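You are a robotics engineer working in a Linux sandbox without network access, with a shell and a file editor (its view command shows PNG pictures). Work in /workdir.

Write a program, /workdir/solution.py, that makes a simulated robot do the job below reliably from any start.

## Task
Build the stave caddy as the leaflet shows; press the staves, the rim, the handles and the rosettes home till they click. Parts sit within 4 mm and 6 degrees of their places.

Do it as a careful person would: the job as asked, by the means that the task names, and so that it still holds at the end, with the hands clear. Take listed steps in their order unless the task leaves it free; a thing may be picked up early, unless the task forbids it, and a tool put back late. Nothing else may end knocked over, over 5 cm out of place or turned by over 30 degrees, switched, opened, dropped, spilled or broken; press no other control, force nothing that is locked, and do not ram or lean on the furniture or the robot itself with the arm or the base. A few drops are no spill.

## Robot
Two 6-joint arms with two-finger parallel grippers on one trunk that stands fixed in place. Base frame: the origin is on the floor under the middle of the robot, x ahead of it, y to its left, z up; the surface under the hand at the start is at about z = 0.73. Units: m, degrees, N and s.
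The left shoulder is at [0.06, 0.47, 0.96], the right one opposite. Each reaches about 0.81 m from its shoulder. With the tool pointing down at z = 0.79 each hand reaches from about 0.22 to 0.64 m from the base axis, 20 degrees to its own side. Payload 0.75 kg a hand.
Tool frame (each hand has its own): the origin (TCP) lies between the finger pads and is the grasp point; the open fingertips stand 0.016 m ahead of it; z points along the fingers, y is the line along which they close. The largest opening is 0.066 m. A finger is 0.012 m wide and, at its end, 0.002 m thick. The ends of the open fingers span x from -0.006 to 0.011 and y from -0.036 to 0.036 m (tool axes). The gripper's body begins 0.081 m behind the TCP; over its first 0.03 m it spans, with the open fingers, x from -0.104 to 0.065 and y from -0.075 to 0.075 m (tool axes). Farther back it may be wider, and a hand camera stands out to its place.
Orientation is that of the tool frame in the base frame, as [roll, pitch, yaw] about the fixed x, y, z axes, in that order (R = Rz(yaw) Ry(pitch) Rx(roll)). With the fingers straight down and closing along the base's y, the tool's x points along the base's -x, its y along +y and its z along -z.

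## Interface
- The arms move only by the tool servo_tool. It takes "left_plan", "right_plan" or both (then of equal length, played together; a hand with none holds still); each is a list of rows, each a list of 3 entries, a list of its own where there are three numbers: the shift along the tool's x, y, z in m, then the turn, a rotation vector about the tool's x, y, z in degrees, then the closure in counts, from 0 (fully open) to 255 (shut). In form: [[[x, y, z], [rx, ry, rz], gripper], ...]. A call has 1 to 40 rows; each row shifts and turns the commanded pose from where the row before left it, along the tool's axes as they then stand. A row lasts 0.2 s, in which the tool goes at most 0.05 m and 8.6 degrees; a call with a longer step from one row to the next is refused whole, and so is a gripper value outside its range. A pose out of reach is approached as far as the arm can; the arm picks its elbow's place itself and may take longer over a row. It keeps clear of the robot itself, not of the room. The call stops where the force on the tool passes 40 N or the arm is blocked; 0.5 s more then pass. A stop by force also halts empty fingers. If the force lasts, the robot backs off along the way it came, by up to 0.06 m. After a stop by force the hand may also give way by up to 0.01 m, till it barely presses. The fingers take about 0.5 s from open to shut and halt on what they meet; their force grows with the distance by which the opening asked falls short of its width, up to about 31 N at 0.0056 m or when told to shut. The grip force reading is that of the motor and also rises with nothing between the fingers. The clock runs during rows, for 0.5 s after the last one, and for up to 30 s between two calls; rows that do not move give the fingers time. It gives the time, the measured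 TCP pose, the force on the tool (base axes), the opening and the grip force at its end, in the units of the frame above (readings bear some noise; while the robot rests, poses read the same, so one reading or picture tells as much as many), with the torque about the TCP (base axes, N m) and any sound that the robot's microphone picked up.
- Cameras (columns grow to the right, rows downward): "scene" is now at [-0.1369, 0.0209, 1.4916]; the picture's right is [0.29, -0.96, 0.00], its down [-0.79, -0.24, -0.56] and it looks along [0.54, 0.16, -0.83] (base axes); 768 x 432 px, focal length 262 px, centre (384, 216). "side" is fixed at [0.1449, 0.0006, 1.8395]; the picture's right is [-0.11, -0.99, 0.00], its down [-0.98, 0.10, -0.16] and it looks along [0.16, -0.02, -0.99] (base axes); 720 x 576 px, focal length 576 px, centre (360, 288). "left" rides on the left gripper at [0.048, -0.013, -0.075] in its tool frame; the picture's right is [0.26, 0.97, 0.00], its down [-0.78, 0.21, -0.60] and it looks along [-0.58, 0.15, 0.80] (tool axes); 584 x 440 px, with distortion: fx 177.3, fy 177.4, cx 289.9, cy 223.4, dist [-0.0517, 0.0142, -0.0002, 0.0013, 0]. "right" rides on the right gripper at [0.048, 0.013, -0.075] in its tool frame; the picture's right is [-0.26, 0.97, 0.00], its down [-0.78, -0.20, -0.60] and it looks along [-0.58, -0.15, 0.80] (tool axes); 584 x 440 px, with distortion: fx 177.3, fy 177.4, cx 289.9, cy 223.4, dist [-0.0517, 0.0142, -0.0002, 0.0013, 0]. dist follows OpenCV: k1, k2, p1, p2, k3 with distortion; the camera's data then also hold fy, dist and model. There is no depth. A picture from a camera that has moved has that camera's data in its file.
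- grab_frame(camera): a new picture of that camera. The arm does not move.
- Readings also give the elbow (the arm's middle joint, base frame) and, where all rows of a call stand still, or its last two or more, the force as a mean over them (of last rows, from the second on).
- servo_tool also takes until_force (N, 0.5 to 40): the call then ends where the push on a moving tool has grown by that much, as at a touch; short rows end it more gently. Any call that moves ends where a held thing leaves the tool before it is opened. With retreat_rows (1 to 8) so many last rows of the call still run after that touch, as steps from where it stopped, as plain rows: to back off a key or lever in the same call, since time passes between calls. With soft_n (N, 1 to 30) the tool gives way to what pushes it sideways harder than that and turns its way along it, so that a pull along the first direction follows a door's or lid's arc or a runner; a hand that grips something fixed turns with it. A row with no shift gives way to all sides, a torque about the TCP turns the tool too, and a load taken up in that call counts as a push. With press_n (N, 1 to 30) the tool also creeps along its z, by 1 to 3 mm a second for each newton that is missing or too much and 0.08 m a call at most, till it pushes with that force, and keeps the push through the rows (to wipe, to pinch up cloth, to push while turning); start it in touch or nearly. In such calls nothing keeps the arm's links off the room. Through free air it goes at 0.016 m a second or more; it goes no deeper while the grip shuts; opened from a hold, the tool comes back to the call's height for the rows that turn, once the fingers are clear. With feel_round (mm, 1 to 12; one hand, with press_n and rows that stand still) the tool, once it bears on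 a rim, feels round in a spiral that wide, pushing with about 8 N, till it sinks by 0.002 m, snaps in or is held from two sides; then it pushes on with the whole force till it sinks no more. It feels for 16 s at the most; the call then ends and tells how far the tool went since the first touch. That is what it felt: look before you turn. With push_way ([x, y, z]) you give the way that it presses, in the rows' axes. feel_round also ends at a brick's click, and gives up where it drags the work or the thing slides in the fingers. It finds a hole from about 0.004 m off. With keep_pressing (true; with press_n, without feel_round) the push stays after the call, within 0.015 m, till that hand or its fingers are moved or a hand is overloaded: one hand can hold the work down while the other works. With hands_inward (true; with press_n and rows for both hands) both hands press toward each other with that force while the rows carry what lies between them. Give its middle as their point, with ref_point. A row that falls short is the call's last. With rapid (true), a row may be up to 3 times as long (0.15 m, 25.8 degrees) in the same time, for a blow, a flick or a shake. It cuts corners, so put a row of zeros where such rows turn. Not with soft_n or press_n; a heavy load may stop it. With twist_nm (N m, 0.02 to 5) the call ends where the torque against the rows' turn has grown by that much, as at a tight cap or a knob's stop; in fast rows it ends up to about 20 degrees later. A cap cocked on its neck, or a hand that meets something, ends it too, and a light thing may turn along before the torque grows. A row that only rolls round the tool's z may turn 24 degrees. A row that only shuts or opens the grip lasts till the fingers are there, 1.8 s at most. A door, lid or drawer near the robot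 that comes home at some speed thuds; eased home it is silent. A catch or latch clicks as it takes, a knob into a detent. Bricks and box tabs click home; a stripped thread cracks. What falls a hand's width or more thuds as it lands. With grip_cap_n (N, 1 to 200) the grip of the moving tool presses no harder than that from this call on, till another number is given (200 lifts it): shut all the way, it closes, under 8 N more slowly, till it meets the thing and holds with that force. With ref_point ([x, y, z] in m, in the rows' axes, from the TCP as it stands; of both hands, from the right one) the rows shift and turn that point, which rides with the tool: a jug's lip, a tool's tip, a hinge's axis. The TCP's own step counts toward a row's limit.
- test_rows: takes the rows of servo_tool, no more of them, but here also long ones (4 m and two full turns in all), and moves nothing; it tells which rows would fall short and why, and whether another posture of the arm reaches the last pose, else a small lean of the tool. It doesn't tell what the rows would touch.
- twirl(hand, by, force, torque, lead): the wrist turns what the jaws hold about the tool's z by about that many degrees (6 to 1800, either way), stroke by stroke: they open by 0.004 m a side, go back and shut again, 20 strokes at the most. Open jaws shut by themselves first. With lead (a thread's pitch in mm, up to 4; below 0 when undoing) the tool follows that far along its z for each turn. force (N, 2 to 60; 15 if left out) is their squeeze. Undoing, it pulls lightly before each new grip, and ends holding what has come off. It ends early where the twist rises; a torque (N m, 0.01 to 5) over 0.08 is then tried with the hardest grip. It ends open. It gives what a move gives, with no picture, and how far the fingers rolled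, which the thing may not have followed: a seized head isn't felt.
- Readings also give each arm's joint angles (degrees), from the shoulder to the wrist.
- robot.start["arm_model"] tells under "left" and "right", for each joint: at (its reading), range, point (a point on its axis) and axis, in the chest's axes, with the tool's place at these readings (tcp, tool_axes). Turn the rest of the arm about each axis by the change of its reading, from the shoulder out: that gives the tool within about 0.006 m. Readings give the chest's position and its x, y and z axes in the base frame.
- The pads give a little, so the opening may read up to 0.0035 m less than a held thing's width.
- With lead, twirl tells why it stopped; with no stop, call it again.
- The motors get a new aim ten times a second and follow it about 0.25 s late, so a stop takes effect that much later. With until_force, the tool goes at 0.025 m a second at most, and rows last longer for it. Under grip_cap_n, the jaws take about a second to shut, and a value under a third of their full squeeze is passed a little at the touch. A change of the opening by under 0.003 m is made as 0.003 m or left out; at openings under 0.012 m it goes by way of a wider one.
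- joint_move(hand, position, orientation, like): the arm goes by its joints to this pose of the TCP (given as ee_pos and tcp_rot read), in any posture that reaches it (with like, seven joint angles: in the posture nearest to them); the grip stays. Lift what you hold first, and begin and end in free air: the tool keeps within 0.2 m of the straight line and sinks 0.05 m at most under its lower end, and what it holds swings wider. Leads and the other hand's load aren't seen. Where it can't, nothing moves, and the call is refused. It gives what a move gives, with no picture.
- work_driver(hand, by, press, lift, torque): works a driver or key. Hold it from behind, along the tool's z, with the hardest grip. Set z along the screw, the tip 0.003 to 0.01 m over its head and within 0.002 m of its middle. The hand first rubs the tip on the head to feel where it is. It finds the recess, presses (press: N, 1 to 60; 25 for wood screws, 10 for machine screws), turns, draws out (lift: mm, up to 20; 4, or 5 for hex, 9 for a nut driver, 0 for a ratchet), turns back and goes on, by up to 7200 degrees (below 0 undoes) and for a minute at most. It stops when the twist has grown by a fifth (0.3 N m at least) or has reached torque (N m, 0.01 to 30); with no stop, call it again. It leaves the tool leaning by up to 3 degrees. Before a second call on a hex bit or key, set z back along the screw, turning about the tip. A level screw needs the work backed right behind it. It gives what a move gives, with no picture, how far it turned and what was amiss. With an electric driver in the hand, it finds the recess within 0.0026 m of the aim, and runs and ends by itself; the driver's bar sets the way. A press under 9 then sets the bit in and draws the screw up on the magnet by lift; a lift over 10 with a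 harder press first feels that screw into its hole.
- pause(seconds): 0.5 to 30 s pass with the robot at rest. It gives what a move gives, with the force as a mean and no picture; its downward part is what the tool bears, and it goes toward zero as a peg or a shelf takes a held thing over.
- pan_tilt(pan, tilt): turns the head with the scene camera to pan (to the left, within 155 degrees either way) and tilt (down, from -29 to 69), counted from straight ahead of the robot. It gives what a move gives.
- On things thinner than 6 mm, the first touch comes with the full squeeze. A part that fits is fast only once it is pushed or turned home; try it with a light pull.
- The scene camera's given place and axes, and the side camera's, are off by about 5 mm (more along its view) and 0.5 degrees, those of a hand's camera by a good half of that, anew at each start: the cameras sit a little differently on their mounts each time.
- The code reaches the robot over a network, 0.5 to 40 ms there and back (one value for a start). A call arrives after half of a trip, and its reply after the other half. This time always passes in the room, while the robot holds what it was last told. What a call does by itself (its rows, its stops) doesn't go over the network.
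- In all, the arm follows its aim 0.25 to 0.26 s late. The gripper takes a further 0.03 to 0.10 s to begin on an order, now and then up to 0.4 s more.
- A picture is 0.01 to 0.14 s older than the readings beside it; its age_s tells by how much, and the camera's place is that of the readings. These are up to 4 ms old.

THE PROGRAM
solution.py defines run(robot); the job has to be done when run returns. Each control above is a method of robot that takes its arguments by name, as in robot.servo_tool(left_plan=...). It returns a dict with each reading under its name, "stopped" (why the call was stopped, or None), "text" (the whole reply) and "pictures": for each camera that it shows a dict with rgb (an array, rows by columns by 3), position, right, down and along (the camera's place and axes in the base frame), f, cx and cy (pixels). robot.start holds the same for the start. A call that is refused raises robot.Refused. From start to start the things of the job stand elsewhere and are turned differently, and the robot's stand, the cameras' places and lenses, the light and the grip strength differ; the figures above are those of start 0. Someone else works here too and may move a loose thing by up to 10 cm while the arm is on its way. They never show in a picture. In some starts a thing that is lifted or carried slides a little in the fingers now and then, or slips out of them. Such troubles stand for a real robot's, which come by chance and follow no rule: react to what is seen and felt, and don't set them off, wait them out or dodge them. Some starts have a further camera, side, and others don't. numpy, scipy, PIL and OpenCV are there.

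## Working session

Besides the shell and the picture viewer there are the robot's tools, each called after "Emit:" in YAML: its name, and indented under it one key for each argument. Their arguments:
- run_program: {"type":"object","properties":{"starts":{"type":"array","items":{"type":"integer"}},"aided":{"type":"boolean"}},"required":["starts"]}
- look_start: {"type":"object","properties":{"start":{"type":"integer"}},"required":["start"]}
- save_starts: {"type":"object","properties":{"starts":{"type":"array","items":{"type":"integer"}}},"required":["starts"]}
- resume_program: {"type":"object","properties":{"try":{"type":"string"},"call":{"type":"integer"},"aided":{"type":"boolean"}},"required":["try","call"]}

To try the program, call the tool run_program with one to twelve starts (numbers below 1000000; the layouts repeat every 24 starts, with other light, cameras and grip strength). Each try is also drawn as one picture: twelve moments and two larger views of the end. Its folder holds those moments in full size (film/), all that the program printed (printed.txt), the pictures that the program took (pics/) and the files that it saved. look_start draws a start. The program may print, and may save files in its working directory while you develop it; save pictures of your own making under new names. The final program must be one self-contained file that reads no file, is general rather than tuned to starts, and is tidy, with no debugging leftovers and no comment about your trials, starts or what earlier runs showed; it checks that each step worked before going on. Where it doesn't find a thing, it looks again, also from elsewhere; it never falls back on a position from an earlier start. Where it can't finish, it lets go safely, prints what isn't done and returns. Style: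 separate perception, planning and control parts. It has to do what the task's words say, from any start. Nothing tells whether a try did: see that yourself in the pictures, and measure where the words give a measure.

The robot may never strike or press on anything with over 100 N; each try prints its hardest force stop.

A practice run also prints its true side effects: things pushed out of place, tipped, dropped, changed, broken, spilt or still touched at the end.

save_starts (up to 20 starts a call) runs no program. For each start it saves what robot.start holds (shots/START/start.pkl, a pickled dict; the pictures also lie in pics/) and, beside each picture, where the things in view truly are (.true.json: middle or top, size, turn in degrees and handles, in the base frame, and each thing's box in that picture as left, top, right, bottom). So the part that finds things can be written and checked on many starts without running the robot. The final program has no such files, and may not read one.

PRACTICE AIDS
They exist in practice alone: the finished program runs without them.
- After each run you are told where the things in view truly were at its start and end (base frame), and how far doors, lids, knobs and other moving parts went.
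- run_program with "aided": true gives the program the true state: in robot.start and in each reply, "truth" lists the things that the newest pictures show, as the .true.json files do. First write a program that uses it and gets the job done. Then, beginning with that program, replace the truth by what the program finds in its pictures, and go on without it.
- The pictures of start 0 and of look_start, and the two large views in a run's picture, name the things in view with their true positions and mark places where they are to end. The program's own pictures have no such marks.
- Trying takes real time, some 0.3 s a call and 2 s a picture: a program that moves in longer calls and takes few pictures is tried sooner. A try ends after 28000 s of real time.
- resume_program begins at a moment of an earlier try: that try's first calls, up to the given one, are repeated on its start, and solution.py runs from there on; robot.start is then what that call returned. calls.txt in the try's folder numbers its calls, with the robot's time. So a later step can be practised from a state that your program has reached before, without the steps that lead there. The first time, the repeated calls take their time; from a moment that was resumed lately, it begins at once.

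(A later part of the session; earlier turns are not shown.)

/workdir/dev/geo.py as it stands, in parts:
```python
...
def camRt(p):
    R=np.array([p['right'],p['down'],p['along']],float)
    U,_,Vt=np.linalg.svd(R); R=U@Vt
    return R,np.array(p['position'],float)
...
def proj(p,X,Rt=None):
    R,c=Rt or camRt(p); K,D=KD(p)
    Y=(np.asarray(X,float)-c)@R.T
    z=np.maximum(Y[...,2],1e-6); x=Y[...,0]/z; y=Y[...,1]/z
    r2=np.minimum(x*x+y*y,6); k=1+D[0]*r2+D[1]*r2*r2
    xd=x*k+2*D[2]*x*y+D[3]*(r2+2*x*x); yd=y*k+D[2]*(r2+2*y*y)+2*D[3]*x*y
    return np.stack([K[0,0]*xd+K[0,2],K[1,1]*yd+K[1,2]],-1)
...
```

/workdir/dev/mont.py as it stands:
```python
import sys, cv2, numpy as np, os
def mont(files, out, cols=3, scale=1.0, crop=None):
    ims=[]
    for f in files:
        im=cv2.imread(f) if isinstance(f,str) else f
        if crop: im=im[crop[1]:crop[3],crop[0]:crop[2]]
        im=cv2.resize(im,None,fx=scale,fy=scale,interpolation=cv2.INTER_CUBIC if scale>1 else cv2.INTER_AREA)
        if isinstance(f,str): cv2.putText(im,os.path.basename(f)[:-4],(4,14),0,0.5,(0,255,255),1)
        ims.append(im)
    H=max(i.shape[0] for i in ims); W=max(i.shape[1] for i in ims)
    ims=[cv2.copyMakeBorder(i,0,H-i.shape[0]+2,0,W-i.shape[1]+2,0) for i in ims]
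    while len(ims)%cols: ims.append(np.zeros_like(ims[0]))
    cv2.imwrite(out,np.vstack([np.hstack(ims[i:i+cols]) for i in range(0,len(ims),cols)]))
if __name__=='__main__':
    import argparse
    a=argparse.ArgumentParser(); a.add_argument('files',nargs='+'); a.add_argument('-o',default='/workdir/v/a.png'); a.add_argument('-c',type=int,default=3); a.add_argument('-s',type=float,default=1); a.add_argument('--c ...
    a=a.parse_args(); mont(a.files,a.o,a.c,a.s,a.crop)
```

Emit:
run_program:
  starts: [0,14,2]
  aided: true

```text
start 0: the program ran to its end; ended at 155 s after 140 calls; force stops 0; side effects: none; picture: runs/004_start0/film.png
truly, at the start (base frame, m): drilled caddy base middle [0.343, 0.019, 0.739], turned -5.0 degrees; lining pad middle [0.28, -0.36, 0.745], turned -90.0 degrees; plaited band middle [0.466, 0.233, 0.747], turned -86.0 degrees; plaited band middle [0.296, 0.382, 0.747], turned -86.0 degrees; plaited band middle [0.456, 0.393, 0.747], turned -86.0 degrees; plaited band middle [0.307, 0.223, 0.747], turned -86.0 degrees; wooden stave middle [0.475, -0.175, 0.786], turned -90.0 degrees; wooden stave middle [0.475, -0.225, 0.786], turned -90.0 degrees; wooden stave middle [0.475, -0.275, 0.786], turned -90.0 degrees; wooden stave middle [0.475, -0.325, 0.786], turned -90.0 degrees; wooden stave middle [0.475, -0.375, 0.786], turned -90.0 degrees; wooden stave middle [0.52, -0.175, 0.786], turned -90.0 degrees; wooden stave middle [0.52, -0.225, 0.786], turned -90.0 degrees; wooden stave middle [0.52, -0.275, 0.786], turned -90.0 degrees; wooden stave middle [0.52, -0.325, 0.786], turned -90.0 degrees; wooden stave middle [0.52, -0.375, 0.786], turned -90.0 degrees
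truly, at the end (base frame, m): drilled caddy base middle [0.343, 0.019, 0.739], turned -5.0 degrees; lining pad middle [0.28, -0.36, 0.745], turned -90.0 degrees; plaited band middle [0.466, 0.233, 0.747], turned -86.0 degrees; plaited band middle [0.296, 0.382, 0.747], turned -86.0 degrees; plaited band middle [0.456, 0.393, 0.747], turned -86.0 degrees; plaited band middle [0.307, 0.223, 0.747], turned -86.0 degrees; wooden stave middle [0.475, -0.175, 0.786], turned -90.0 degrees; wooden stave middle [0.475, -0.225, 0.786], turned -90.0 degrees; wooden stave middle [0.475, -0.275, 0.786], turned -90.0 degrees; wooden stave middle [0.475, -0.325, 0.786], turned -90.0 degrees; wooden stave middle [0.475, -0.375, 0.786], turned -90.0 degrees; wooden stave middle [0.52, -0.175, 0.786], turned -90.0 degrees; wooden stave middle [0.52, -0.225, 0.786], turned -90.0 degrees; wooden stave middle [0.52, -0.275, 0.786], turned -90.0 degrees; wooden stave middle [0.52, -0.325, 0.786], turned -90.0 degrees; wooden stave middle [0.52, -0.375, 0.786], turned -90.0 degrees
8671] err mm [1.3 3.7 7.1] rot [-0.7 -0.2  0.6] F [-1.2, 3.7, 0.2] w 0.066 None t 96.4 []
left go [0.3255 0.0294 0.8325] err mm [ 3. -1. -7.] rot [ 0.7  0.3 -0.5] F [1.6, -2.5, -0.6] w 0.066 None t 100.8 []
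left go [0.2902 0.0534 0.8554] err mm [-2.5 -1.4  0.8] rot [-0.2 -0.3  0.1] F [1.4, -3.0, -1.9] w 0.066 None t 105.2 []
left go [0.3385 0.0032 0.9048] err mm [-3.8  0.9  4.8] rot [-0.9  0.   0.1] F [-2.5, 4.3, -1.1] w 0.066 None t 107.6 []
left go [ 0.3481 -0.0011  0.9033] err mm [ 2.5 -0.1 -1.2] rot [-0.  -0.4  0.1] F [-3.0, 5.8, -0.7] w 0.066 None t 109.6 []
left go [0.3529 0.0027 0.8358] err mm [ -1.1   1.1 -11.6] rot [ 0.9  0.6 -0.9] F [3.1, -4.9, -0.7] w 0.066 None t 111.6 []
left go [0.3821 0.0057 0.8417] err mm [-0.3  0.  12.3] rot [-0.6 -0.4  0. ] F [-3.5, 4.2, 0.1] w 0.066 None t 115.8 []
left go [0.3433 0.0503 0.9003] err mm [ 2.3 -1.8 -6.7] rot [0.6 0.7 0.3] F [2.7, -3.5, -0.2] w 0.066 None t 118.4 []
left go [0.3303 0.1087 0.8785] err mm [-0.1 -1.3  0.2] rot [-0.6 -0.2  0. ] F [2.4, -2.4, -0.4] w 0.066 None t 120.5 []
left go [0.3268 0.0338 0.8646] err mm [-0.2  3.9  5.3] rot [-0.1  0.1  0.7] F [-2.4, 3.3, -0.7] w 0.066 None t 123.5 []
left go [0.3225 0.034  0.8617] err mm [-2.7 -0.7 -0.5] rot [ 0.  -0.1 -1.3] F [-1.9, 3.7, 1.3] w 0.066 None t 127.8 []
left go [ 3.625e-01 -2.000e-04  8.695e-01] err mm [-0.4  0.6 -0.5] rot [0.1 0.2 0.9] F [-3.2, 4.4, -0.2] w 0.066 None t 130.6 []
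left go [0.3172 0.0533 0.8845] err mm [ 5.1 -1.  -5.9] rot [0.5 0.5 0.5] F [1.9, -3.4, -0.9] w 0.066 None t 133.5 []
left go [0.3743 0.0122 0.8721] err mm [-3.8 -0.4  7.1] rot [-0.2 -0.6 -1.1] F [-2.8, 4.2, -1.2] w 0.066 None t 137.0 []
left go [0.3365 0.0109 0.8628] err mm [ 4.9  2.  -9.7] rot [0.8 0.1 1.1] F [2.2, -5.8, -0.8] w 0.066 None t 140.6 []
left go [0.3212 0.0192 0.8427] err mm [-1.  -0.7  1.1] rot [-0.   0.  -0.4] F [1.8, -3.0, -0.9] w 0.066 None t 142.8 []
left go [0.3316 0.0197 0.8771] err mm [-2.1  2.4  7.3] rot [-0.8 -0.3  0.1] F [-2.1, 3.6, 0.4] w 0.066 None t 144.8 []
left go [0.3478 0.0258 0.9064] err mm [-3.3 -0.4 -1. ] rot [-0.2 -0.  -0.8] F [-1.8, 3.2, 0.0] w 0.066 None t 146.6 []
left go [0.3268 0.0581 0.9058] err mm [ 4.1 -3.3 -5.7] rot [ 0.7  0.1 -0.2] F [2.9, -3.9, -0.9] w 0.066 None t 150.0 []
left go [0.263 0.119 0.948] err mm [-0.1  1.6 -5.1] rot [0.1 0.6 1.2] F [0.3, 0.1, -1.4] w 0.066 None t 152.6 []
left go [0.3  0.4  1.05] err mm [-1.5 -0.7  2. ] rot [-1.3  0.4 -0.9] F [0.6, -0.9, -2.2] w 0.066 None t 154.8 []
wall 112.02337050437927

start 14: the program ran to its end; ended at 148 s after 140 calls; force stops 0; side effects: none; picture: runs/004_start14/film.png
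truly, at the start (base frame, m): drilled caddy base middle [0.355, -0.015, 0.739], turned -12.0 degrees; lining pad middle [0.27, -0.456, 0.745], turned 74.0 degrees; plaited band middle [0.474, 0.198, 0.747], turned -87.0 degrees; plaited band middle [0.28, 0.354, 0.747], turned -154.0 degrees; plaited band middle [0.466, 0.358, 0.747], turned -87.0 degrees; plaited band middle [0.315, 0.189, 0.747], turned -87.0 degrees; wooden stave middle [0.478, -0.217, 0.786], turned -89.0 degrees; wooden stave middle [0.478, -0.267, 0.786], turned -89.0 degrees; wooden stave middle [0.479, -0.317, 0.786], turned -89.0 degrees; wooden stave middle [0.479, -0.367, 0.786], turned -89.0 degrees; wooden stave middle [0.48, -0.417, 0.786], turned -89.0 degrees; wooden stave middle [0.523, -0.217, 0.786], turned -89.0 degrees; wooden stave middle [0.523, -0.267, 0.786], turned -89.0 degrees; wooden stave middle [0.524, -0.317, 0.786], turned -89.0 degrees; wooden stave middle [0.524, -0.367, 0.786], turned -89.0 degrees; wooden stave middle [0.525, -0.417, 0.786], turned -89.0 degrees
truly, at the end (base frame, m): drilled caddy base middle [0.355, -0.015, 0.739], turned -12.0 degrees; lining pad middle [0.27, -0.456, 0.745], turned 74.0 degrees; plaited band middle [0.474, 0.198, 0.747], turned -87.0 degrees; plaited band middle [0.28, 0.354, 0.747], turned -154.0 degrees; plaited band middle [0.466, 0.358, 0.747], turned -87.0 degrees; plaited band middle [0.315, 0.189, 0.747], turned -87.0 degrees; wooden stave middle [0.478, -0.217, 0.786], turned -89.0 degrees; wooden stave middle [0.478, -0.267, 0.786], turned -89.0 degrees; wooden stave middle [0.479, -0.317, 0.786], turned -89.0 degrees; wooden stave middle [0.479, -0.367, 0.786], turned -89.0 degrees; wooden stave middle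 [0.48, -0.417, 0.786], turned -89.0 degrees; wooden stave middle [0.523, -0.217, 0.786], turned -89.0 degrees; wooden stave middle [0.523, -0.267, 0.786], turned -89.0 degrees; wooden stave middle [0.524, -0.317, 0.786], turned -89.0 degrees; wooden stave middle [0.524, -0.367, 0.786], turned -89.0 degrees; wooden stave middle [0.525, -0.417, 0.786], turned -89.0 degrees
[-1.5, 2.4, 1.2] w 0.0659 None t 91.9 []
left go [0.3579 0.0184 0.8514] err mm [ 2.6  1.2 -9.6] rot [0.7 0.3 0.5] F [2.4, -3.7, -0.5] w 0.0659 None t 94.9 []
left go [ 0.3286 -0.0097  0.8671] err mm [-0.9  1.4  9.1] rot [-1.  -0.3  0.4] F [-2.1, 3.3, -0.1] w 0.0659 None t 97.5 []
left go [ 0.3376 -0.0043  0.8325] err mm [ 1.8  0.8 -9.9] rot [ 1.1  0.5 -0.3] F [2.5, -3.2, -0.4] w 0.0659 None t 101.7 []
left go [0.3027 0.0201 0.8554] err mm [-3.8 -3.3  1.6] rot [-0.2 -0.1 -0.1] F [1.4, -2.6, -2.2] w 0.0659 None t 106.1 []
left go [ 0.3503 -0.0307  0.9048] err mm [-1.6  2.5  6.9] rot [-0.8 -0.6 -0.1] F [-2.5, 4.6, 0.1] w 0.0659 None t 108.4 []
left go [ 0.3646 -0.0314  0.8358] err mm [2.7 0.9 0.4] rot [ 0.3  0.  -0.3] F [-3.6, 5.5, -0.6] w 0.0659 None t 110.4 []
left go [0.3557 0.0163 0.9003] err mm [-2.5 -1.3 -9.6] rot [ 0.7  0.6 -0.5] F [3.1, -3.7, -0.6] w 0.0659 None t 114.0 []
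left go [0.3435 0.0748 0.8785] err mm [-0.8 -1.   1.9] rot [-0.1  0.1  0.4] F [2.1, -2.3, -0.7] w 0.0659 None t 116.1 []
left go [ 0.339  -0.      0.8646] err mm [2.5 3.9 7.4] rot [-0.7 -0.5  1. ] F [-1.5, 3.0, 0.7] w 0.0659 None t 119.2 []
left go [3.347e-01 3.000e-04 8.617e-01] err mm [-2.9 -2.2 -1. ] rot [ 0.4 -0.  -1.5] F [-2.6, 3.5, 0.5] w 0.0659 None t 123.2 []
left go [ 0.3742 -0.0345  0.8695] err mm [ 0.8  0.2 -0.1] rot [-0.2 -0.3  0.9] F [-3.2, 5.0, -1.0] w 0.0659 None t 126.0 []
left go [0.3297 0.0196 0.8845] err mm [ 3.8  2.  -7.9] rot [0.9 0.7 0.7] F [2.0, -3.3, -1.0] w 0.0659 None t 129.0 []
left go [ 0.3484 -0.023   0.8628] err mm [-4.  -0.7  9.6] rot [-0.8 -0.7 -0.4] F [-3.7, 4.8, -0.1] w 0.0659 None t 131.1 []
left go [ 0.3332 -0.0145  0.8427] err mm [ -0.6  -0.1 -11.1] rot [ 1.   0.7 -0.4] F [2.0, -3.9, -0.4] w 0.0659 None t 133.3 []
left go [ 0.3436 -0.0142  0.8771] err mm [-0.8  0.2 10.3] rot [-1.4 -0.4  0.1] F [-2.7, 3.5, 0.7] w 0.0659 None t 135.3 []
left go [ 0.3599 -0.0083  0.9064] err mm [ 1.6  0.6 -0.4] rot [ 0.3  0.1 -0.1] F [-1.0, 1.6, 0.6] w 0.0659 None t 137.3 []
left go [0.3394 0.0243 0.9058] err mm [ 3.2  0.6 -7.7] rot [ 0.7  0.3 -0.1] F [3.0, -3.0, -0.8] w 0.0659 None t 140.7 []
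left go [ 0.364  -0.0163  0.846 ] err mm [-1.2  0.8  9.2] rot [-0.5 -0.   0.8] F [-1.6, 3.3, -0.2] w 0.0659 None t 143.0 []
left go [0.275 0.085 0.948] err mm [ 2.8 -3.  -8.3] rot [ 0.2  0.  -0.4] F [1.5, -3.5, -0.6] w 0.0659 None t 145.6 []
left go [0.3  0.4  1.05] err mm [-4.6  2.7  0.2] rot [-1.   0.2  0.3] F [1.8, 0.8, 0.3] w 0.0659 None t 147.9 []
wall 107.17020964622498

start 2: the program ran to its end; ended at 147 s after 140 calls; force stops 0; side effects: none; picture: runs/004_start2/film.png
truly, at the start (base frame, m): drilled caddy base middle [0.368, 0.042, 0.739], turned -63.0 degrees; lining pad middle [0.304, -0.406, 0.745], turned -87.0 degrees; plaited band middle [0.449, 0.229, 0.747], turned -91.0 degrees; plaited band middle [0.291, 0.391, 0.747], turned -91.0 degrees; plaited band middle [0.451, 0.389, 0.747], turned -91.0 degrees; plaited band middle [0.289, 0.231, 0.747], turned -91.0 degrees; wooden stave middle [0.469, -0.171, 0.786], turned -93.0 degrees; wooden stave middle [0.466, -0.221, 0.786], turned -93.0 degrees; wooden stave middle [0.464, -0.271, 0.786], turned -93.0 degrees; wooden stave middle [0.461, -0.321, 0.786], turned -93.0 degrees; wooden stave middle [0.458, -0.371, 0.786], turned -93.0 degrees; wooden stave middle [0.514, -0.173, 0.786], turned -93.0 degrees; wooden stave middle [0.511, -0.223, 0.786], turned -93.0 degrees; wooden stave middle [0.509, -0.273, 0.786], turned -93.0 degrees; wooden stave middle [0.506, -0.323, 0.786], turned -93.0 degrees; wooden stave middle [0.503, -0.373, 0.786], turned -93.0 degrees
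truly, at the end (base frame, m): drilled caddy base middle [0.368, 0.042, 0.739], turned -63.0 degrees; lining pad middle [0.304, -0.406, 0.745], turned -87.0 degrees; plaited band middle [0.449, 0.229, 0.747], turned -91.0 degrees; plaited band middle [0.291, 0.391, 0.747], turned -91.0 degrees; plaited band middle [0.451, 0.389, 0.747], turned -91.0 degrees; plaited band middle [0.289, 0.231, 0.747], turned -91.0 degrees; wooden stave middle [0.469, -0.171, 0.786], turned -93.0 degrees; wooden stave middle [0.466, -0.221, 0.786], turned -93.0 degrees; wooden stave middle [0.464, -0.271, 0.786], turned -93.0 degrees; wooden stave middle [0.461, -0.321, 0.786], turned -93.0 degrees; wooden stave middle [0.458, -0.371, 0.786], turned -93.0 degrees; wooden stave middle [0.514, -0.173, 0.786], turned -93.0 degrees; wooden stave middle [0.511, -0.223, 0.786], turned -93.0 degrees; wooden stave middle [0.509, -0.273, 0.786], turned -93.0 degrees; wooden stave middle [0.506, -0.323, 0.786], turned -93.0 degrees; wooden stave middle [0.503, -0.373, 0.786], turned -93.0 degrees
 [0.4079 0.0312 0.8417] err mm [-0.7 -0.9 10.4] rot [-0.9 -0.2 -0.2] F [-1.6, 2.1, -0.1] w 0.066 None t 93.0 []
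left go [0.3663 0.0733 0.9003] err mm [-0.3 -1.8 -7.6] rot [0.7 0.1 0.7] F [2.1, -3.2, -0.4] w 0.066 None t 95.5 []
left go [0.3496 0.1307 0.8785] err mm [ 0.9 -1.1  1.6] rot [-0.5  0.2 -0.2] F [1.8, -1.9, -0.8] w 0.066 None t 97.4 []
left go [0.3509 0.0557 0.8646] err mm [3.1 4.9 5.6] rot [-0.7 -0.5  1. ] F [-2.7, 3.3, 0.4] w 0.066 None t 100.4 []
left go [0.3466 0.0557 0.8617] err mm [-1.1 -1.2  0.1] rot [ 0.4 -0.3 -0.9] F [-2.6, 2.6, 0.8] w 0.066 None t 104.5 []
left go [0.3886 0.024  0.8695] err mm [-2.8 -0.6 -0.3] rot [-0.1  0.1  0.4] F [-2.0, 3.3, 0.0] w 0.066 None t 107.5 []
left go [0.3401 0.0745 0.8845] err mm [ 6.   1.6 -7.5] rot [0.5 0.7 0.9] F [2.3, -3.2, -0.2] w 0.066 None t 110.5 []
left go [0.3997 0.0372 0.8721] err mm [-5.  -2.9  7.9] rot [-0.4 -0.8 -1.6] F [-2.6, 4.5, -0.8] w 0.066 None t 113.8 []
left go [0.3621 0.0335 0.8628] err mm [  4.    2.1 -10.6] rot [0.8 0.8 1.5] F [3.5, -4.5, -1.2] w 0.066 None t 117.3 []
left go [0.3463 0.0408 0.8427] err mm [1.6 0.7 1.9] rot [ 0.1  0.  -0.1] F [1.8, -3.2, -1.7] w 0.066 None t 119.5 []
left go [0.3566 0.042  0.8771] err mm [-1.5  0.8  8.1] rot [-1.1 -0.1  0.3] F [-2.2, 2.5, -0.3] w 0.066 None t 121.5 []
left go [0.3723 0.0491 0.9064] err mm [-5.7 -3.4 -0.6] rot [-0.   0.1 -1.4] F [-2.2, 2.0, 1.0] w 0.066 None t 123.2 []
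left go [0.3494 0.08   0.9058] err mm [ 1.8 -0.7 -5.8] rot [0.6 0.2 0.1] F [2.2, -2.3, -1.4] w 0.066 None t 126.6 []
left go [0.3771 0.0414 0.846 ] err mm [2.8 4.1 6.8] rot [-0.8 -0.2  1.6] F [-1.0, 2.9, -0.6] w 0.066 None t 128.9 []
left go [0.3477 0.0576 0.9044] err mm [ 1.6 -1.9 -9. ] rot [ 0.8  0.1 -0.9] F [2.1, -3.2, -1.1] w 0.066 None t 131.6 []
left go [0.3628 0.0534 0.862 ] err mm [-1.6  0.7  9.5] rot [-0.9 -0.1  0.9] F [-2.6, 2.9, 0.1] w 0.066 None t 134.0 []
left go [0.383  0.0626 0.8599] err mm [-2.  -2.6 -9.1] rot [ 1.   0.5 -0.7] F [1.8, -3.5, -1.0] w 0.066 None t 135.9 []
left go [0.3691 0.06   0.8494] err mm [ 3.5  2.1 -0.1] rot [-0.1  0.2  1.2] F [2.4, -2.7, -2.0] w 0.066 None t 139.0 []
left go [0.3776 0.0313 0.839 ] err mm [-1.2  0.2  9.7] rot [-0.2 -0.5 -0.8] F [-1.9, 2.4, 0.6] w 0.066 None t 142.2 []
left go [0.288 0.142 0.948] err mm [ 2.3 -2.2 -6.6] rot [-0.6  0.2  1. ] F [1.8, -1.6, -0.1] w 0.066 None t 144.7 []
left go [0.3  0.4  1.05] err mm [-2.2 -2.1 -0.3] rot [-0.5  0.5 -1.4] F [0.0, 0.6, -1.0] w 0.066 None t 146.8 []
wall 108.71111798286438
```

```bash
cd /workdir; ls runs; tail -n 2 runs/*/printed.txt
```

```text
003_start0
004_start0
004_start14
004_start2
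==> runs/003_start0/printed.txt <==
chest axes: [[1.0, 0.0, 0.0], [0.0, 1.0, 0.0], [0.0, 0.0, 1.0]]
head pan, tilt: [0.1, 50.1]

==> runs/004_start0/printed.txt <==
left go [0.3  0.4  1.05] err mm [-1.5 -0.7  2. ] rot [-1.3  0.4 -0.9] F [0.6, -0.9, -2.2] w 0.066 None t 154.8 []
wall 112.02337050437927

==> runs/004_start14/printed.txt <==
left go [0.3  0.4  1.05] err mm [-4.6  2.7  0.2] rot [-1.   0.2  0.3] F [1.8, 0.8, 0.3] w 0.0659 None t 147.9 []
wall 107.17020964622498

==> runs/004_start2/printed.txt <==
left go [0.3  0.4  1.05] err mm [-2.2 -2.1 -0.3] rot [-0.5  0.5 -1.4] F [0.0, 0.6, -1.0] w 0.066 None t 146.8 []
wall 108.71111798286438
```

```bash
cd /workdir/dev && cat >> geo.py <<'E'
from scipy.spatial.transform import Rotation as Rot
from scipy.optimize import least_squares
HOLES=np.array([(x,y,0) for x in(-36,0,36) for y in(-38,38)]+[(x,y,0) for x in(-54,54) for y in(-18,18)])/1000
def Rz(a): return Rot.from_euler('z',a,degrees=True).as_matrix()
def blobs(rgb):
    g=rgb.astype(np.float32).mean(2)
    bg=cv2.morphologyEx(g,cv2.MORPH_CLOSE,cv2.getStructuringElement(cv2.MORPH_ELLIPSE,(25,25)))
    r=g/np.maximum(bg,1)
    n,lab,st,cen=cv2.connectedComponentsWithStats(((r<0.65)&(bg>70)).astype(np.uint8))
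    out=[]
    for i in range(1,n):
        if not 6<st[i,4]<500: continue
        x,y,w,h,_=st[i]
        if x<3 or y<3 or x+w>rgb.shape[1]-3 or y+h>rgb.shape[0]-3: continue
        m=(lab[y-2:y+h+2,x-2:x+w+2]==i).astype(np.uint8)
        W=np.clip((0.85-r[y-2:y+h+2,x-2:x+w+2])/0.4,0,1)*cv2.dilate(m,np.ones((3,3)))
        M=cv2.moments(W)
        C=np.array([[M['mu20'],M['mu11']],[M['mu11'],M['mu02']]])/M['m00']
        if M['m00']/(4*np.pi*np.sqrt(max(np.linalg.det(C),1e-9)))<0.8: continue
        out.append((x-2+M['m10']/M['m00'],y-2+M['m01']/M['m00'],M['m00']))
    return np.array(out).reshape(-1,3)
def pnp(p,X,uv,Rt=None):
    R0,c0=Rt or camRt(p)
    def mk(v): return R0@Rot.from_rotvec(v[:3]).as_matrix().T, c0+v[3:]
    s=least_squares(lambda v:(proj(p,X,mk(v))-uv).ravel(),np.zeros(6),loss='soft_l1',f_scale=0.5)
    return mk(s.x),np.sqrt(np.mean(s.fun**2))
def match(p,X,B,tol=3.5):
    u=proj(p,X); best=(0,)
    for i in range(len(u)):
        for b in B:
            d=b[:2]-u[i]
            if np.hypot(*d)>45: continue
            D=np.linalg.norm(u[:,None]+d-B[None,:,:2],axis=2).min(1)
            sc=np.exp(-D**2/2/tol**2).sum()
            if sc>best[0]: best=(sc,d)
    if best[0]<3: return None
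    D=np.linalg.norm(u[:,None]+best[1]-B[None,:,:2],axis=2); ok=D.min(1)<7
    if ok.sum()<4: return None
    Rt,e=pnp(p,X[ok],B[D.argmin(1)[ok],:2])
    D=np.linalg.norm(proj(p,X,Rt)[:,None]-B[None,:,:2],axis=2); ok=D.min(1)<2.5
    if ok.sum()<6: return None
    uv=B[D.argmin(1)[ok],:2]
    Rt,e=pnp(p,X[ok],uv,Rt)
    return Rt,e,ok,uv
E
cat > cal1.py <<'E'
from geo import *
from mont import mont
import sys
np.set_printoptions(suppress=True,linewidth=200)
data={};ims=[]
for run in ['004_start0','004_start14','004_start2']:
    L=pickle.load(open(f'/workdir/runs/{run}/log.pkl','rb'))
    for tag,h,r,last in L:
        p=r['pictures'][h]; t=[t for t in r['truth'] if 'base' in t['name']][0]
        c=np.array(t['centre']); c[2]=0.748
        X=HOLES@Rz(t['yaw']).T+c
        m=match(p,X,blobs(p['rgb']))
        if m is None: continue
        (R,cc),e,ok,uv=m; R0,c0=camRt(p)
        Rt=Rot.from_euler('xyz',last[h+'_tcp_rot'],degrees=True).as_matrix(); pt=np.array(last[h+'_ee_pos'])
        dR=R.T@R0; tcp=cc+dR@(pt-c0)
        if run=='004_start0': print(h,ok.sum(),round(e,2),'drot tool',np.round(Rt.T@np.degrees(Rot.from_matrix(dR).as_rotvec()),1),'dtcp',np.round((tcp-pt)*1000,1),'q',last[h+'_joint angles'])
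        data.setdefault((run,h),[]).append(dict(p={k:v for k,v in p.items() if k!='rgb'},H=HOLES[ok],uv=uv,last=last,base=(c,t['yaw']),Rt=(R,cc)))
        if len(ims)<12 and ok.sum()>8 and run!='004_start0':
            u=np.arange(-0.08,0.08,0.0004); v=np.arange(-0.06,0.06,0.0004); U,V=np.meshgrid(u,v)
            w=proj(p,np.stack([U,V,0*U],-1)@Rz(t['yaw']).T+c,(R,cc)).astype(np.float32)
            ims.append(cv2.remap(p['rgb'],w[...,0],w[...,1],cv2.INTER_CUBIC)[...,::-1])
pickle.dump(data,open('cal1.pkl','wb')); print({k:len(v) for k,v in data.items()})
mont(ims,'/workdir/v/a.png',4)
E
python3 cal1.py
```

```text
right 10 0.05 drot tool [-4.3  1.6  6.2] dtcp [-2.4 -1.  12.8] q [57.4, 34.0, 0.0, 69.1, 4.8, 67.5, 36.5]
right 10 0.05 drot tool [-2.1  2.3  7.4] dtcp [-3.3 -1.1 11.6] q [61.1, 25.9, 0.0, 87.6, -0.9, 50.9, 65.0]
right 10 0.06 drot tool [-1.6 -4.2  6.5] dtcp [-2.3 -0.6 11.9] q [57.8, 33.8, 0.0, 72.8, 1.3, 63.5, -57.9]
right 10 0.06 drot tool [-0.8 -4.4  6.7] dtcp [-2.9 -1.  11.5] q [60.6, 32.8, 0.0, 77.8, -2.5, 60.4, -66.8]
right 10 0.06 drot tool [-3.4  3.2  4.9] dtcp [-4.8 -0.3 10.9] q [61.4, 53.6, 0.0, 39.5, -2.8, 86.5, 55.8]
left 10 0.15 drot tool [ 0.6  3.6 -1. ] dtcp [-0.4 13.7  5.3] q [49.8, 33.3, 0.0, 87.0, 9.8, 45.4, 18.6]
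left 10 0.07 drot tool [-2.   3.4  0.6] dtcp [-0.4 13.1  7.1] q [57.5, 49.7, 0.0, 47.4, -2.1, 83.5, 70.3]
left 10 0.09 drot tool [ 3.1  1.4 -1.2] dtcp [ 0.6 15.7  4.3] q [51.7, 27.1, 0.0, 97.6, 19.0, 36.3, -40.7]
left 10 0.07 drot tool [ 3.7  0.3 -0.4] dtcp [ 0.9 17.8  5.5] q [60.1, 32.8, 0.0, 78.0, -1.1, 63.7, -48.9]
left 10 0.07 drot tool [-2.2  2.8 -1.4] dtcp [ 1.9 17.1  1.8] q [59.5, 30.0, 0.0, 96.8, -3.7, 31.4, 54.7]
left 10 0.08 drot tool [ 2.5  1.8 -1.6] dtcp [ 8.3 23.4 -2.3] q [62.9, 17.4, 0.0, 116.5, -16.5, 12.2, -39.3]
left 10 0.08 drot tool [ 4.5 -0.6  0.1] dtcp [ 2.6 16.   5.9] q [59.9, 36.6, 0.0, 64.2, -1.5, 73.4, -62.9]
left 10 0.08 drot tool [ 4.  -0.3  0.9] dtcp [ 1.2 13.8  8.4] q [57.5, 49.2, 0.0, 42.5, 2.5, 91.8, -64.0]
left 10 0.09 drot tool [-0.   4.   0.1] dtcp [-0.2 13.2  7.5] q [53.2, 47.2, 0.0, 56.0, 6.3, 73.5, 39.5]
left 10 0.1 drot tool [ 1.3  3.2 -1.1] dtcp [-0.8 13.4  4.7] q [51.5, 22.8, 0.0, 94.4, 16.6, 43.3, 0.7]
left 10 0.07 drot tool [ 1.1  3.  -1.4] dtcp [-1.  13.1  4.3] q [48.8, 13.4, 0.0, 113.7, 20.8, 29.5, -2.6]
left 10 0.09 drot tool [ 2.9  2.2 -1. ] dtcp [ 1.  18.6  2.6] q [58.9, 25.9, 0.0, 92.7, -2.2, 43.9, -28.1]
left 9 0.32 drot tool [-2.7  3.3 -0.4] dtcp [ 0.8 13.6  4.9] q [60.5, 32.1, 0.0, 82.2, -3.5, 58.6, 68.7]
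left 10 0.1 drot tool [ 1.   3.9 -0. ] dtcp [-0.9 13.6  6.4] q [56.5, 43.0, 0.0, 60.7, 2.3, 70.9, 15.4]
left 9 0.07 drot tool [ 2.7  2.3 -1.2] dtcp [ 2.3 20.4  0.9] q [60.4, 21.4, 0.0, 99.2, -9.7, 39.4, -21.9]
left 10 0.08 drot tool [0.2 4.2 0.7] dtcp [-0.7 13.3  6.7] q [57.8, 48.8, 0.0, 47.9, -5.3, 85.9, 33.8]
left 10 0.08 drot tool [ 3.8  0.9 -0.2] dtcp [ 0.8 17.   6.1] q [58.5, 40.3, 0.0, 68.7, -0.4, 67.2, -40.6]
left 10 0.09 drot tool [ 3.6  0.8 -0.6] dtcp [ 0.8 17.6  4.1] q [58.7, 29.8, 0.0, 81.8, 0.9, 55.9, -47.3]
left 10 0.06 drot tool [ 3.7  1.2 -0.2] dtcp [-0.2 15.9  5.2] q [57.5, 31.0, 0.0, 75.1, -0.5, 64.1, -42.4]
left 10 0.09 drot tool [-0.2  3.4 -1.3] dtcp [ 0.1 15.4  1.7] q [55.4, 16.6, 0.0, 104.7, 7.2, 30.1, 18.2]
{('004_start0', 'right'): 5, ('004_start0', 'left'): 20, ('004_start14', 'right'): 22, ('004_start14', 'left'): 22, ('004_start2', 'right'): 22, ('004_start2', 'left'): 22}
```

View /workdir/v/a.png

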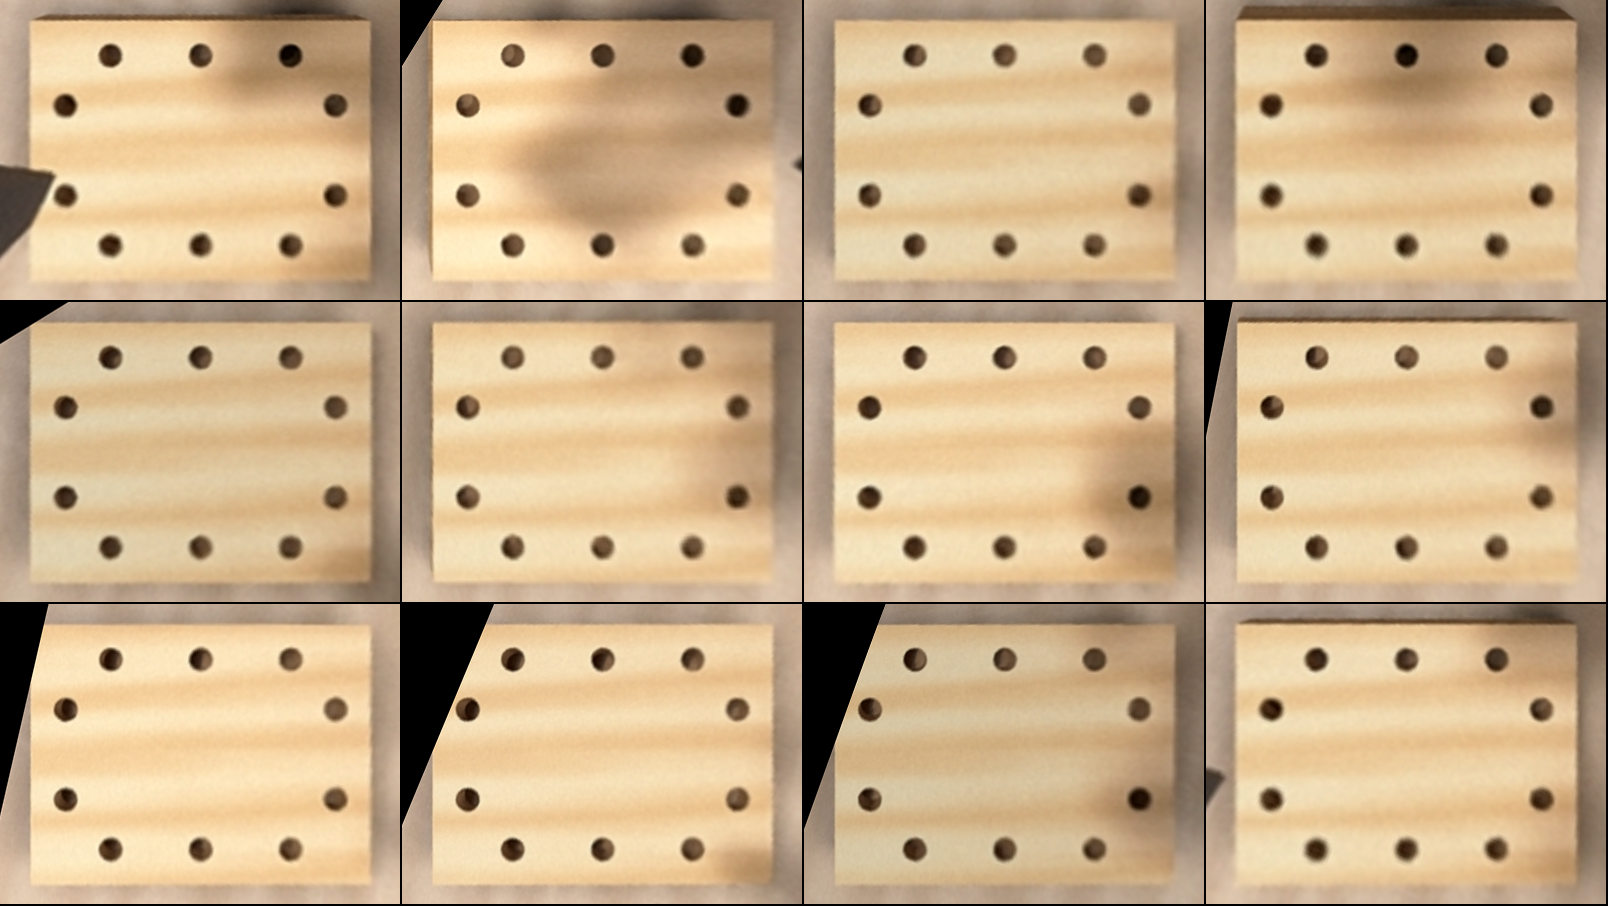

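```bash
cd /workdir/dev && cat > cal2.py <<'E'
from geo import *
np.set_printoptions(suppress=True,linewidth=200,precision=2)
data=pickle.load(open('cal1.pkl','rb'))
def rot(ax,a): return Rot.from_rotvec(np.array(ax,float)*a).as_matrix()
def fk(h,q):
    sg=1 if h=='right' else -1
    q=np.radians(q); S=np.array([0.06,-0.47*sg,0.96])
    R1=rot([0,0,1],sg*q[0]); R2=R1@rot([0,1,0],q[1]); E=S+R2@[0.06,0,0.3]
    R3=R2@rot([0,1,0],q[2]-np.pi/2); W=E+R3@[0.3,0,0]
    R4=R3@rot([1,0,0],sg*q[3]); R5=R4@rot([0,1,0],q[4]); R6=R5@rot([1,0,0],sg*q[5])
    T=W+R6@[0.1997,0,0]
    Rt=R6@np.array([[0,0,1],[0,1,0],[-1,0,0]])
    axes=[(S,R1[:,2]*sg),(S,R1[:,1]),(E,R1[:,1]),(E,R3[:,0]*sg),(W,R4[:,1]),(W,R5[:,0]*sg)]
    return T,Rt,axes,(S,E,W)
def Q(last,h): return np.delete(last[h+'_joint angles'],2)
def grav(h,q):
    T,Rt,ax,(S,E,W)=fk(h,q)
    ms=[(1,0.8,(S+E)/2),(2,0.7,(E+W)/2),(5,0.9,W+(T-W)*0.4+Rt@[-0.01,0,0])]
    return np.array([sum(a@np.cross(c-o,[0,0,-9.81*m]) for k,m,c in ms if k>=j) for j,(o,a) in enumerate(ax)])
if __name__=='__main__':
  for (run,h),D in data.items():
    if len(D)<15: continue
    e=[]
    for d in D:
        T,Rt,_,_=fk(h,Q(d['last'],h)); Rr=Rot.from_euler('xyz',d['last'][h+'_tcp_rot'],degrees=True).as_matrix()
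        R0,c0=camRt(d['p'])
        e.append(np.r_[Rr.T@(T-d['last'][h+'_ee_pos'])*1000,np.degrees(Rot.from_matrix(Rr.T@Rt).as_rotvec()),Rr.T@(c0-d['last'][h+'_ee_pos'])*1000,np.degrees(Rot.from_matrix(R0@Rr).as_rotvec())])
    print(run,h,'fk',np.mean(e,0),np.std(e,0))
    for mode in range(3):
        def res(v,raw=False):
            out=[]
            for d in D:
                q=Q(d['last'],h); g=grav(h,q)
                T0,R0t,_,_=fk(h,q)
                dq=v[:6].copy()
                if mode>=1: dq+=v[12:18]*g
                if mode>=2: dq+=v[18:24]*np.tanh(g/0.05)
                T,Rt,_,_=fk(h,q+dq)
                Rc,cc=camRt(d['p'])
                Rct=R0t.T@Rc.T@rot([1,0,0],np.radians(v[6]))@rot([0,1,0],np.radians(v[7]))@rot([0,0,1],np.radians(v[8])); ct=R0t.T@(cc-T0)+v[9:12]/1000
                Rm,cm=d['Rt']
                out.append(np.r_[(T+Rt@ct-cm)*1000,np.degrees(Rot.from_matrix(Rt@Rct@Rm).as_rotvec())])
            out=np.array(out)
            if raw: return out
            return np.r_[(out/[1,1,1,.3,.3,.3]).ravel(),v[:6]/4,v[6:9]/0.4,v[9:12]/3,v[12:]/3]
        s=least_squares(res,np.zeros(24),loss='soft_l1')
        print('  mode',mode,'rms',np.sqrt((res(s.x,True)**2).mean(0)),'off',s.x[:6],'he',s.x[6:12],'k',s.x[12:18],s.x[18:])
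E
python3 cal2.py
```

```text
004_start0 left fk [ -0.09   0.04   0.29   0.     0.04   0.06  47.74 -12.82 -74.    31.11  24.02 -72.49] [0.35 0.35 0.39 0.05 0.05 0.05 0.22 0.54 0.23 0.03 0.05 0.03]
  mode 0 rms [1.1  1.42 0.64 0.33 0.3  0.14] off [-1.89  0.12 -0.19  2.54  3.48 -2.58] he [ 0.   -0.05  0.01  1.68 -1.28 -6.79] k [0. 0. 0. 0. 0. 0.] [0. 0. 0. 0. 0. 0.]
  mode 1 rms [1.2  1.29 0.57 0.37 0.27 0.13] off [-1.9  -0.07  1.12  2.53  3.5  -2.59] he [ 0.03 -0.05  0.    1.73 -1.37 -6.35] k [-0.    0.02 -0.37 -0.45  0.08  1.47] [0. 0. 0. 0. 0. 0.]
  mode 2 rms [1.2  1.28 0.57 0.39 0.27 0.11] off [-1.9  -0.07  0.77  2.51  3.48 -2.59] he [ 0.04 -0.05  0.    1.73 -1.36 -6.2 ] k [ 0.    0.02 -0.4  -0.03  0.12  0.05] [ 0.   -0.04  0.43 -0.05  0.02  0.26]
004_start14 right fk [  -0.16    0.06    0.33   -0.02    0.05   -0.06   48.17   12.66  -74.35   25.66   33.31 -100.75] [0.29 0.38 0.3  0.05 0.05 0.05 0.18 0.21 0.14 0.04 0.05 0.03]
  mode 0 rms [0.58 1.2  0.69 0.11 0.21 0.08] off [ 0.93 -0.87  0.98 -0.16 -2.31  0.66] he [-0.41  0.16  0.15  0.52 -0.87  2.29] k [0. 0. 0. 0. 0. 0.] [0. 0. 0. 0. 0. 0.]
  mode 1 rms [0.66 1.06 0.41 0.17 0.16 0.07] off [ 0.93 -1.54  1.08 -0.15 -2.16  0.65] he [-0.44  0.16  0.15  0.53 -0.94  2.77] k [-0.    0.08 -0.02  0.19 -0.35 -0.84] [0. 0. 0. 0. 0. 0.]
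  mode 2 rms [0.65 1.06 0.4  0.18 0.16 0.06] off [ 0.93 -1.01  0.74 -0.15 -2.14  0.65] he [-0.45  0.16  0.15  0.51 -0.94  2.82] k [ 0.    0.08 -0.05  0.18 -0.38 -0.02] [ 0.   -0.56  0.41  0.02  0.   -0.13]
004_start14 left fk [ -0.17  -0.02   0.37   0.01   0.03   0.06  48.49 -13.31 -74.3   31.19  24.01 -72.37] [0.3  0.3  0.33 0.04 0.06 0.05 0.43 0.3  0.17 0.04 0.04 0.02]
  mode 0 rms [0.56 0.72 0.44 0.28 0.26 0.19] off [-1.32  0.28 -1.01  1.93  2.67  1.05] he [ 0.15  0.03  0.05 -1.65 -2.24  0.75] k [0. 0. 0. 0. 0. 0.] [0. 0. 0. 0. 0. 0.]
  mode 1 rms [0.5  0.66 0.24 0.34 0.21 0.18] off [-1.33  0.64 -0.23  1.9   2.56  1.05] he [ 0.19  0.01  0.03 -1.57 -2.35  0.72] k [-0.   -0.04 -0.23 -0.53  0.47  0.2 ] [0. 0. 0. 0. 0. 0.]
  mode 2 rms [0.51 0.65 0.24 0.35 0.21 0.18] off [-1.33  0.41 -0.15  1.89  1.9   1.05] he [ 0.2   0.01  0.03 -1.55 -2.35  0.69] k [-0.   -0.04 -0.23 -0.18  0.4   0.02] [-0.    0.23 -0.08 -0.05  0.68  0.04]
004_start2 right fk [  -0.17    0.04    0.35   -0.01    0.03   -0.03   48.22   12.95  -74.32   25.69   33.38 -100.81] [0.34 0.34 0.32 0.05 0.05 0.05 0.22 0.16 0.16 0.03 0.04 0.03]
  mode 0 rms [0.43 0.48 0.35 0.06 0.08 0.05] off [ 0.06 -0.82  1.04  0.95 -1.64 -1.09] he [-0.35  0.21  0.19  4.51 -1.62  4.16] k [0. 0. 0. 0. 0. 0.] [0. 0. 0. 0. 0. 0.]
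  mode 1 rms [0.4  0.42 0.23 0.08 0.09 0.04] off [ 0.06 -1.07  0.35  0.95 -1.59 -1.09] he [-0.38  0.21  0.19  4.46 -1.69  4.12] k [ 0.    0.03  0.19  0.39 -0.11 -0.45] [0. 0. 0. 0. 0. 0.]
  mode 2 rms [0.4  0.42 0.23 0.08 0.09 0.04] off [ 0.06 -0.7   0.23  0.95 -0.96 -1.09] he [-0.39  0.21  0.19  4.45 -1.69  4.14] k [ 0.    0.03  0.19  0.12 -0.08  0.01] [-0.   -0.39  0.13  0.04 -0.64 -0.07]
004_start2 left fk [ -0.25  -0.02   0.33  -0.     0.04   0.05  47.71 -12.65 -74.08  31.15  23.98 -72.44] [0.28 0.31 0.31 0.05 0.06 0.05 0.24 0.48 0.2  0.04 0.04 0.03]
  mode 0 rms [0.57 0.53 0.54 0.09 0.1  0.05] off [ 0.5   1.17 -1.61 -2.53  2.28  2.42] he [ 0.03  0.13  0.09 -1.74 -0.68 -2.33] k [0. 0. 0. 0. 0. 0.] [0. 0. 0. 0. 0. 0.]
  mode 1 rms [0.52 0.48 0.21 0.1  0.09 0.04] off [ 0.5   1.82 -1.03 -2.55  2.22  2.41] he [ 0.04  0.13  0.09 -1.68 -0.75 -3.1 ] k [-0.   -0.07 -0.17 -0.45 -0.15  0.13] [0. 0. 0. 0. 0. 0.]
  mode 2 rms [0.52 0.48 0.2  0.1  0.1  0.04] off [ 0.5   1.18 -0.69 -2.55  2.23  2.41] he [ 0.04  0.13  0.09 -1.67 -0.75 -3.13] k [ 0.   -0.07 -0.16 -0.3  -0.13 -0.01] [-0.    0.65 -0.39 -0.02 -0.02  0.03]
```

```bash
cd /workdir && cat > dev/x2.py <<'E'
import numpy as np, cv2, pickle, time, os
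from scipy.spatial.transform import Rotation as Rot
SH={'left':np.array([0.06,0.47,0.96]),'right':np.array([0.06,-0.47,0.96])}
def rpy2R(r): return Rot.from_euler('xyz', r, degrees=True).as_matrix()
def down(yaw=0, pitch=0, roll=0):
    return Rot.from_euler('z', yaw, degrees=True).as_matrix() @ Rot.from_euler('y', -pitch, degrees=True).as_matrix() @ Rot.from_euler('x', roll, degrees=True).as_matrix() @ np.diag([-1., 1, -1])
class X:
    def __init__(s, robot):
        s.r = robot; s.last = robot.start; s.g = {'left': 0, 'right': 0}; s.log = []; s.pics=[]
        s.cmd={h:s.pose(h) for h in s.g}
    def pose(s, h): return np.array(s.last[h+'_ee_pos']), rpy2R(s.last[h+'_tcp_rot'])
    def rec(s,h,tag):
        s.log.append((tag,h,s.cmd[h],{k:v for k,v in s.last.items() if k not in('truth','pictures')}))
    def go(s, h, p1, R1=None, g=None, step=0.04, tag='', hold=0, **kw):
        p0, R0 = s.cmd[h]; p1=np.array(p1,float)
        if R1 is None: R1 = R0
        if g is not None: s.g[h] = g
        rv = Rot.from_matrix(R0.T @ R1).as_rotvec()
        n = int(max(1, np.ceil(np.linalg.norm(p1-p0)/step), np.ceil(np.degrees(np.linalg.norm(rv))/8)))
        rows = []; R = R0
        for i in range(n):
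            rows.append([list(map(float, R.T @ (p1-p0)/n)), list(map(float, np.degrees(rv)/n)), s.g[h]])
            R = R @ Rot.from_rotvec(rv/n).as_matrix()
        rows+=[[[0,0,0],[0,0,0],s.g[h]]]*hold
        s.last = s.r.servo_tool(**{h+'_plan': rows}, **kw)
        s.cmd[h]=(p1,R1); s.rec(h,tag)
        return s.last
    def pause(s,h,t,tag='pause'):
        s.last=s.r.pause(seconds=t); s.rec(h,tag)
    def pic(s, cam, tag=''):
        r = s.r.grab_frame(camera=cam)
        s.pics.append((tag, cam, r, s.last))
        return r
    def save(s, name='log.pkl'):
        pickle.dump((s.log,s.pics), open(name, 'wb'))
E
cat dev/x2.py - > solution.py <<'E'
def run(robot):
    x = X(robot)
    rng=np.random.default_rng(1)
    x.go('left',[0.3,0.4,1.0],down())
    h='right'
    c=np.array([0.38,0.0,0.88]); R=down(55,25)
    x.go(h,c,R,tag='big')
    for t in (0.5,1,2,4,8,16): x.pause(h,t)
    for d in ([0,0,1],[0.57,0.82,0],[0.82,-0.57,0]):
        p=c.copy()
        for sg,n in ((-1,8),(1,16),(-1,8)):
            for i in range(n):
                p=p+sg*0.0015*np.array(d); x.go(h,p,R,tag='step')
    for i in range(25):
        x.go(h,c+rng.uniform(-0.03,0.03,3),Rot.from_rotvec(rng.uniform(-0.1,0.1,3)).as_matrix()@R,tag='rand',hold=2)
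    for i in range(25):
        x.go(h,np.array([0.4,-0.3,0.95])+rng.uniform(-0.07,0.07,3),Rot.from_rotvec(rng.uniform(-0.2,0.2,3)).as_matrix()@down(20,20),tag='rand2',hold=2)
    for h,o in (('right','left'),('left','right')):
        x.go(o,[0.3,0.4*np.sign(SH[o][1]),1.0],down())
        x.go(h,[0.42,0.05*np.sign(SH[h][1]),0.95],down(0,15))
        x.go(h,[0.46,0.03*np.sign(SH[h][1]),0.80],down(0,15))
        for g in (0,64,128,192,230,255,0):
            x.go(h,*x.cmd[h],g=g,hold=3,tag='grip'); x.pic(h,'fingers')
        x.go(h,[0.42,0.05*np.sign(SH[h][1]),0.95],down(0,15))
    x.save()
E
```

```text
(no output)
```

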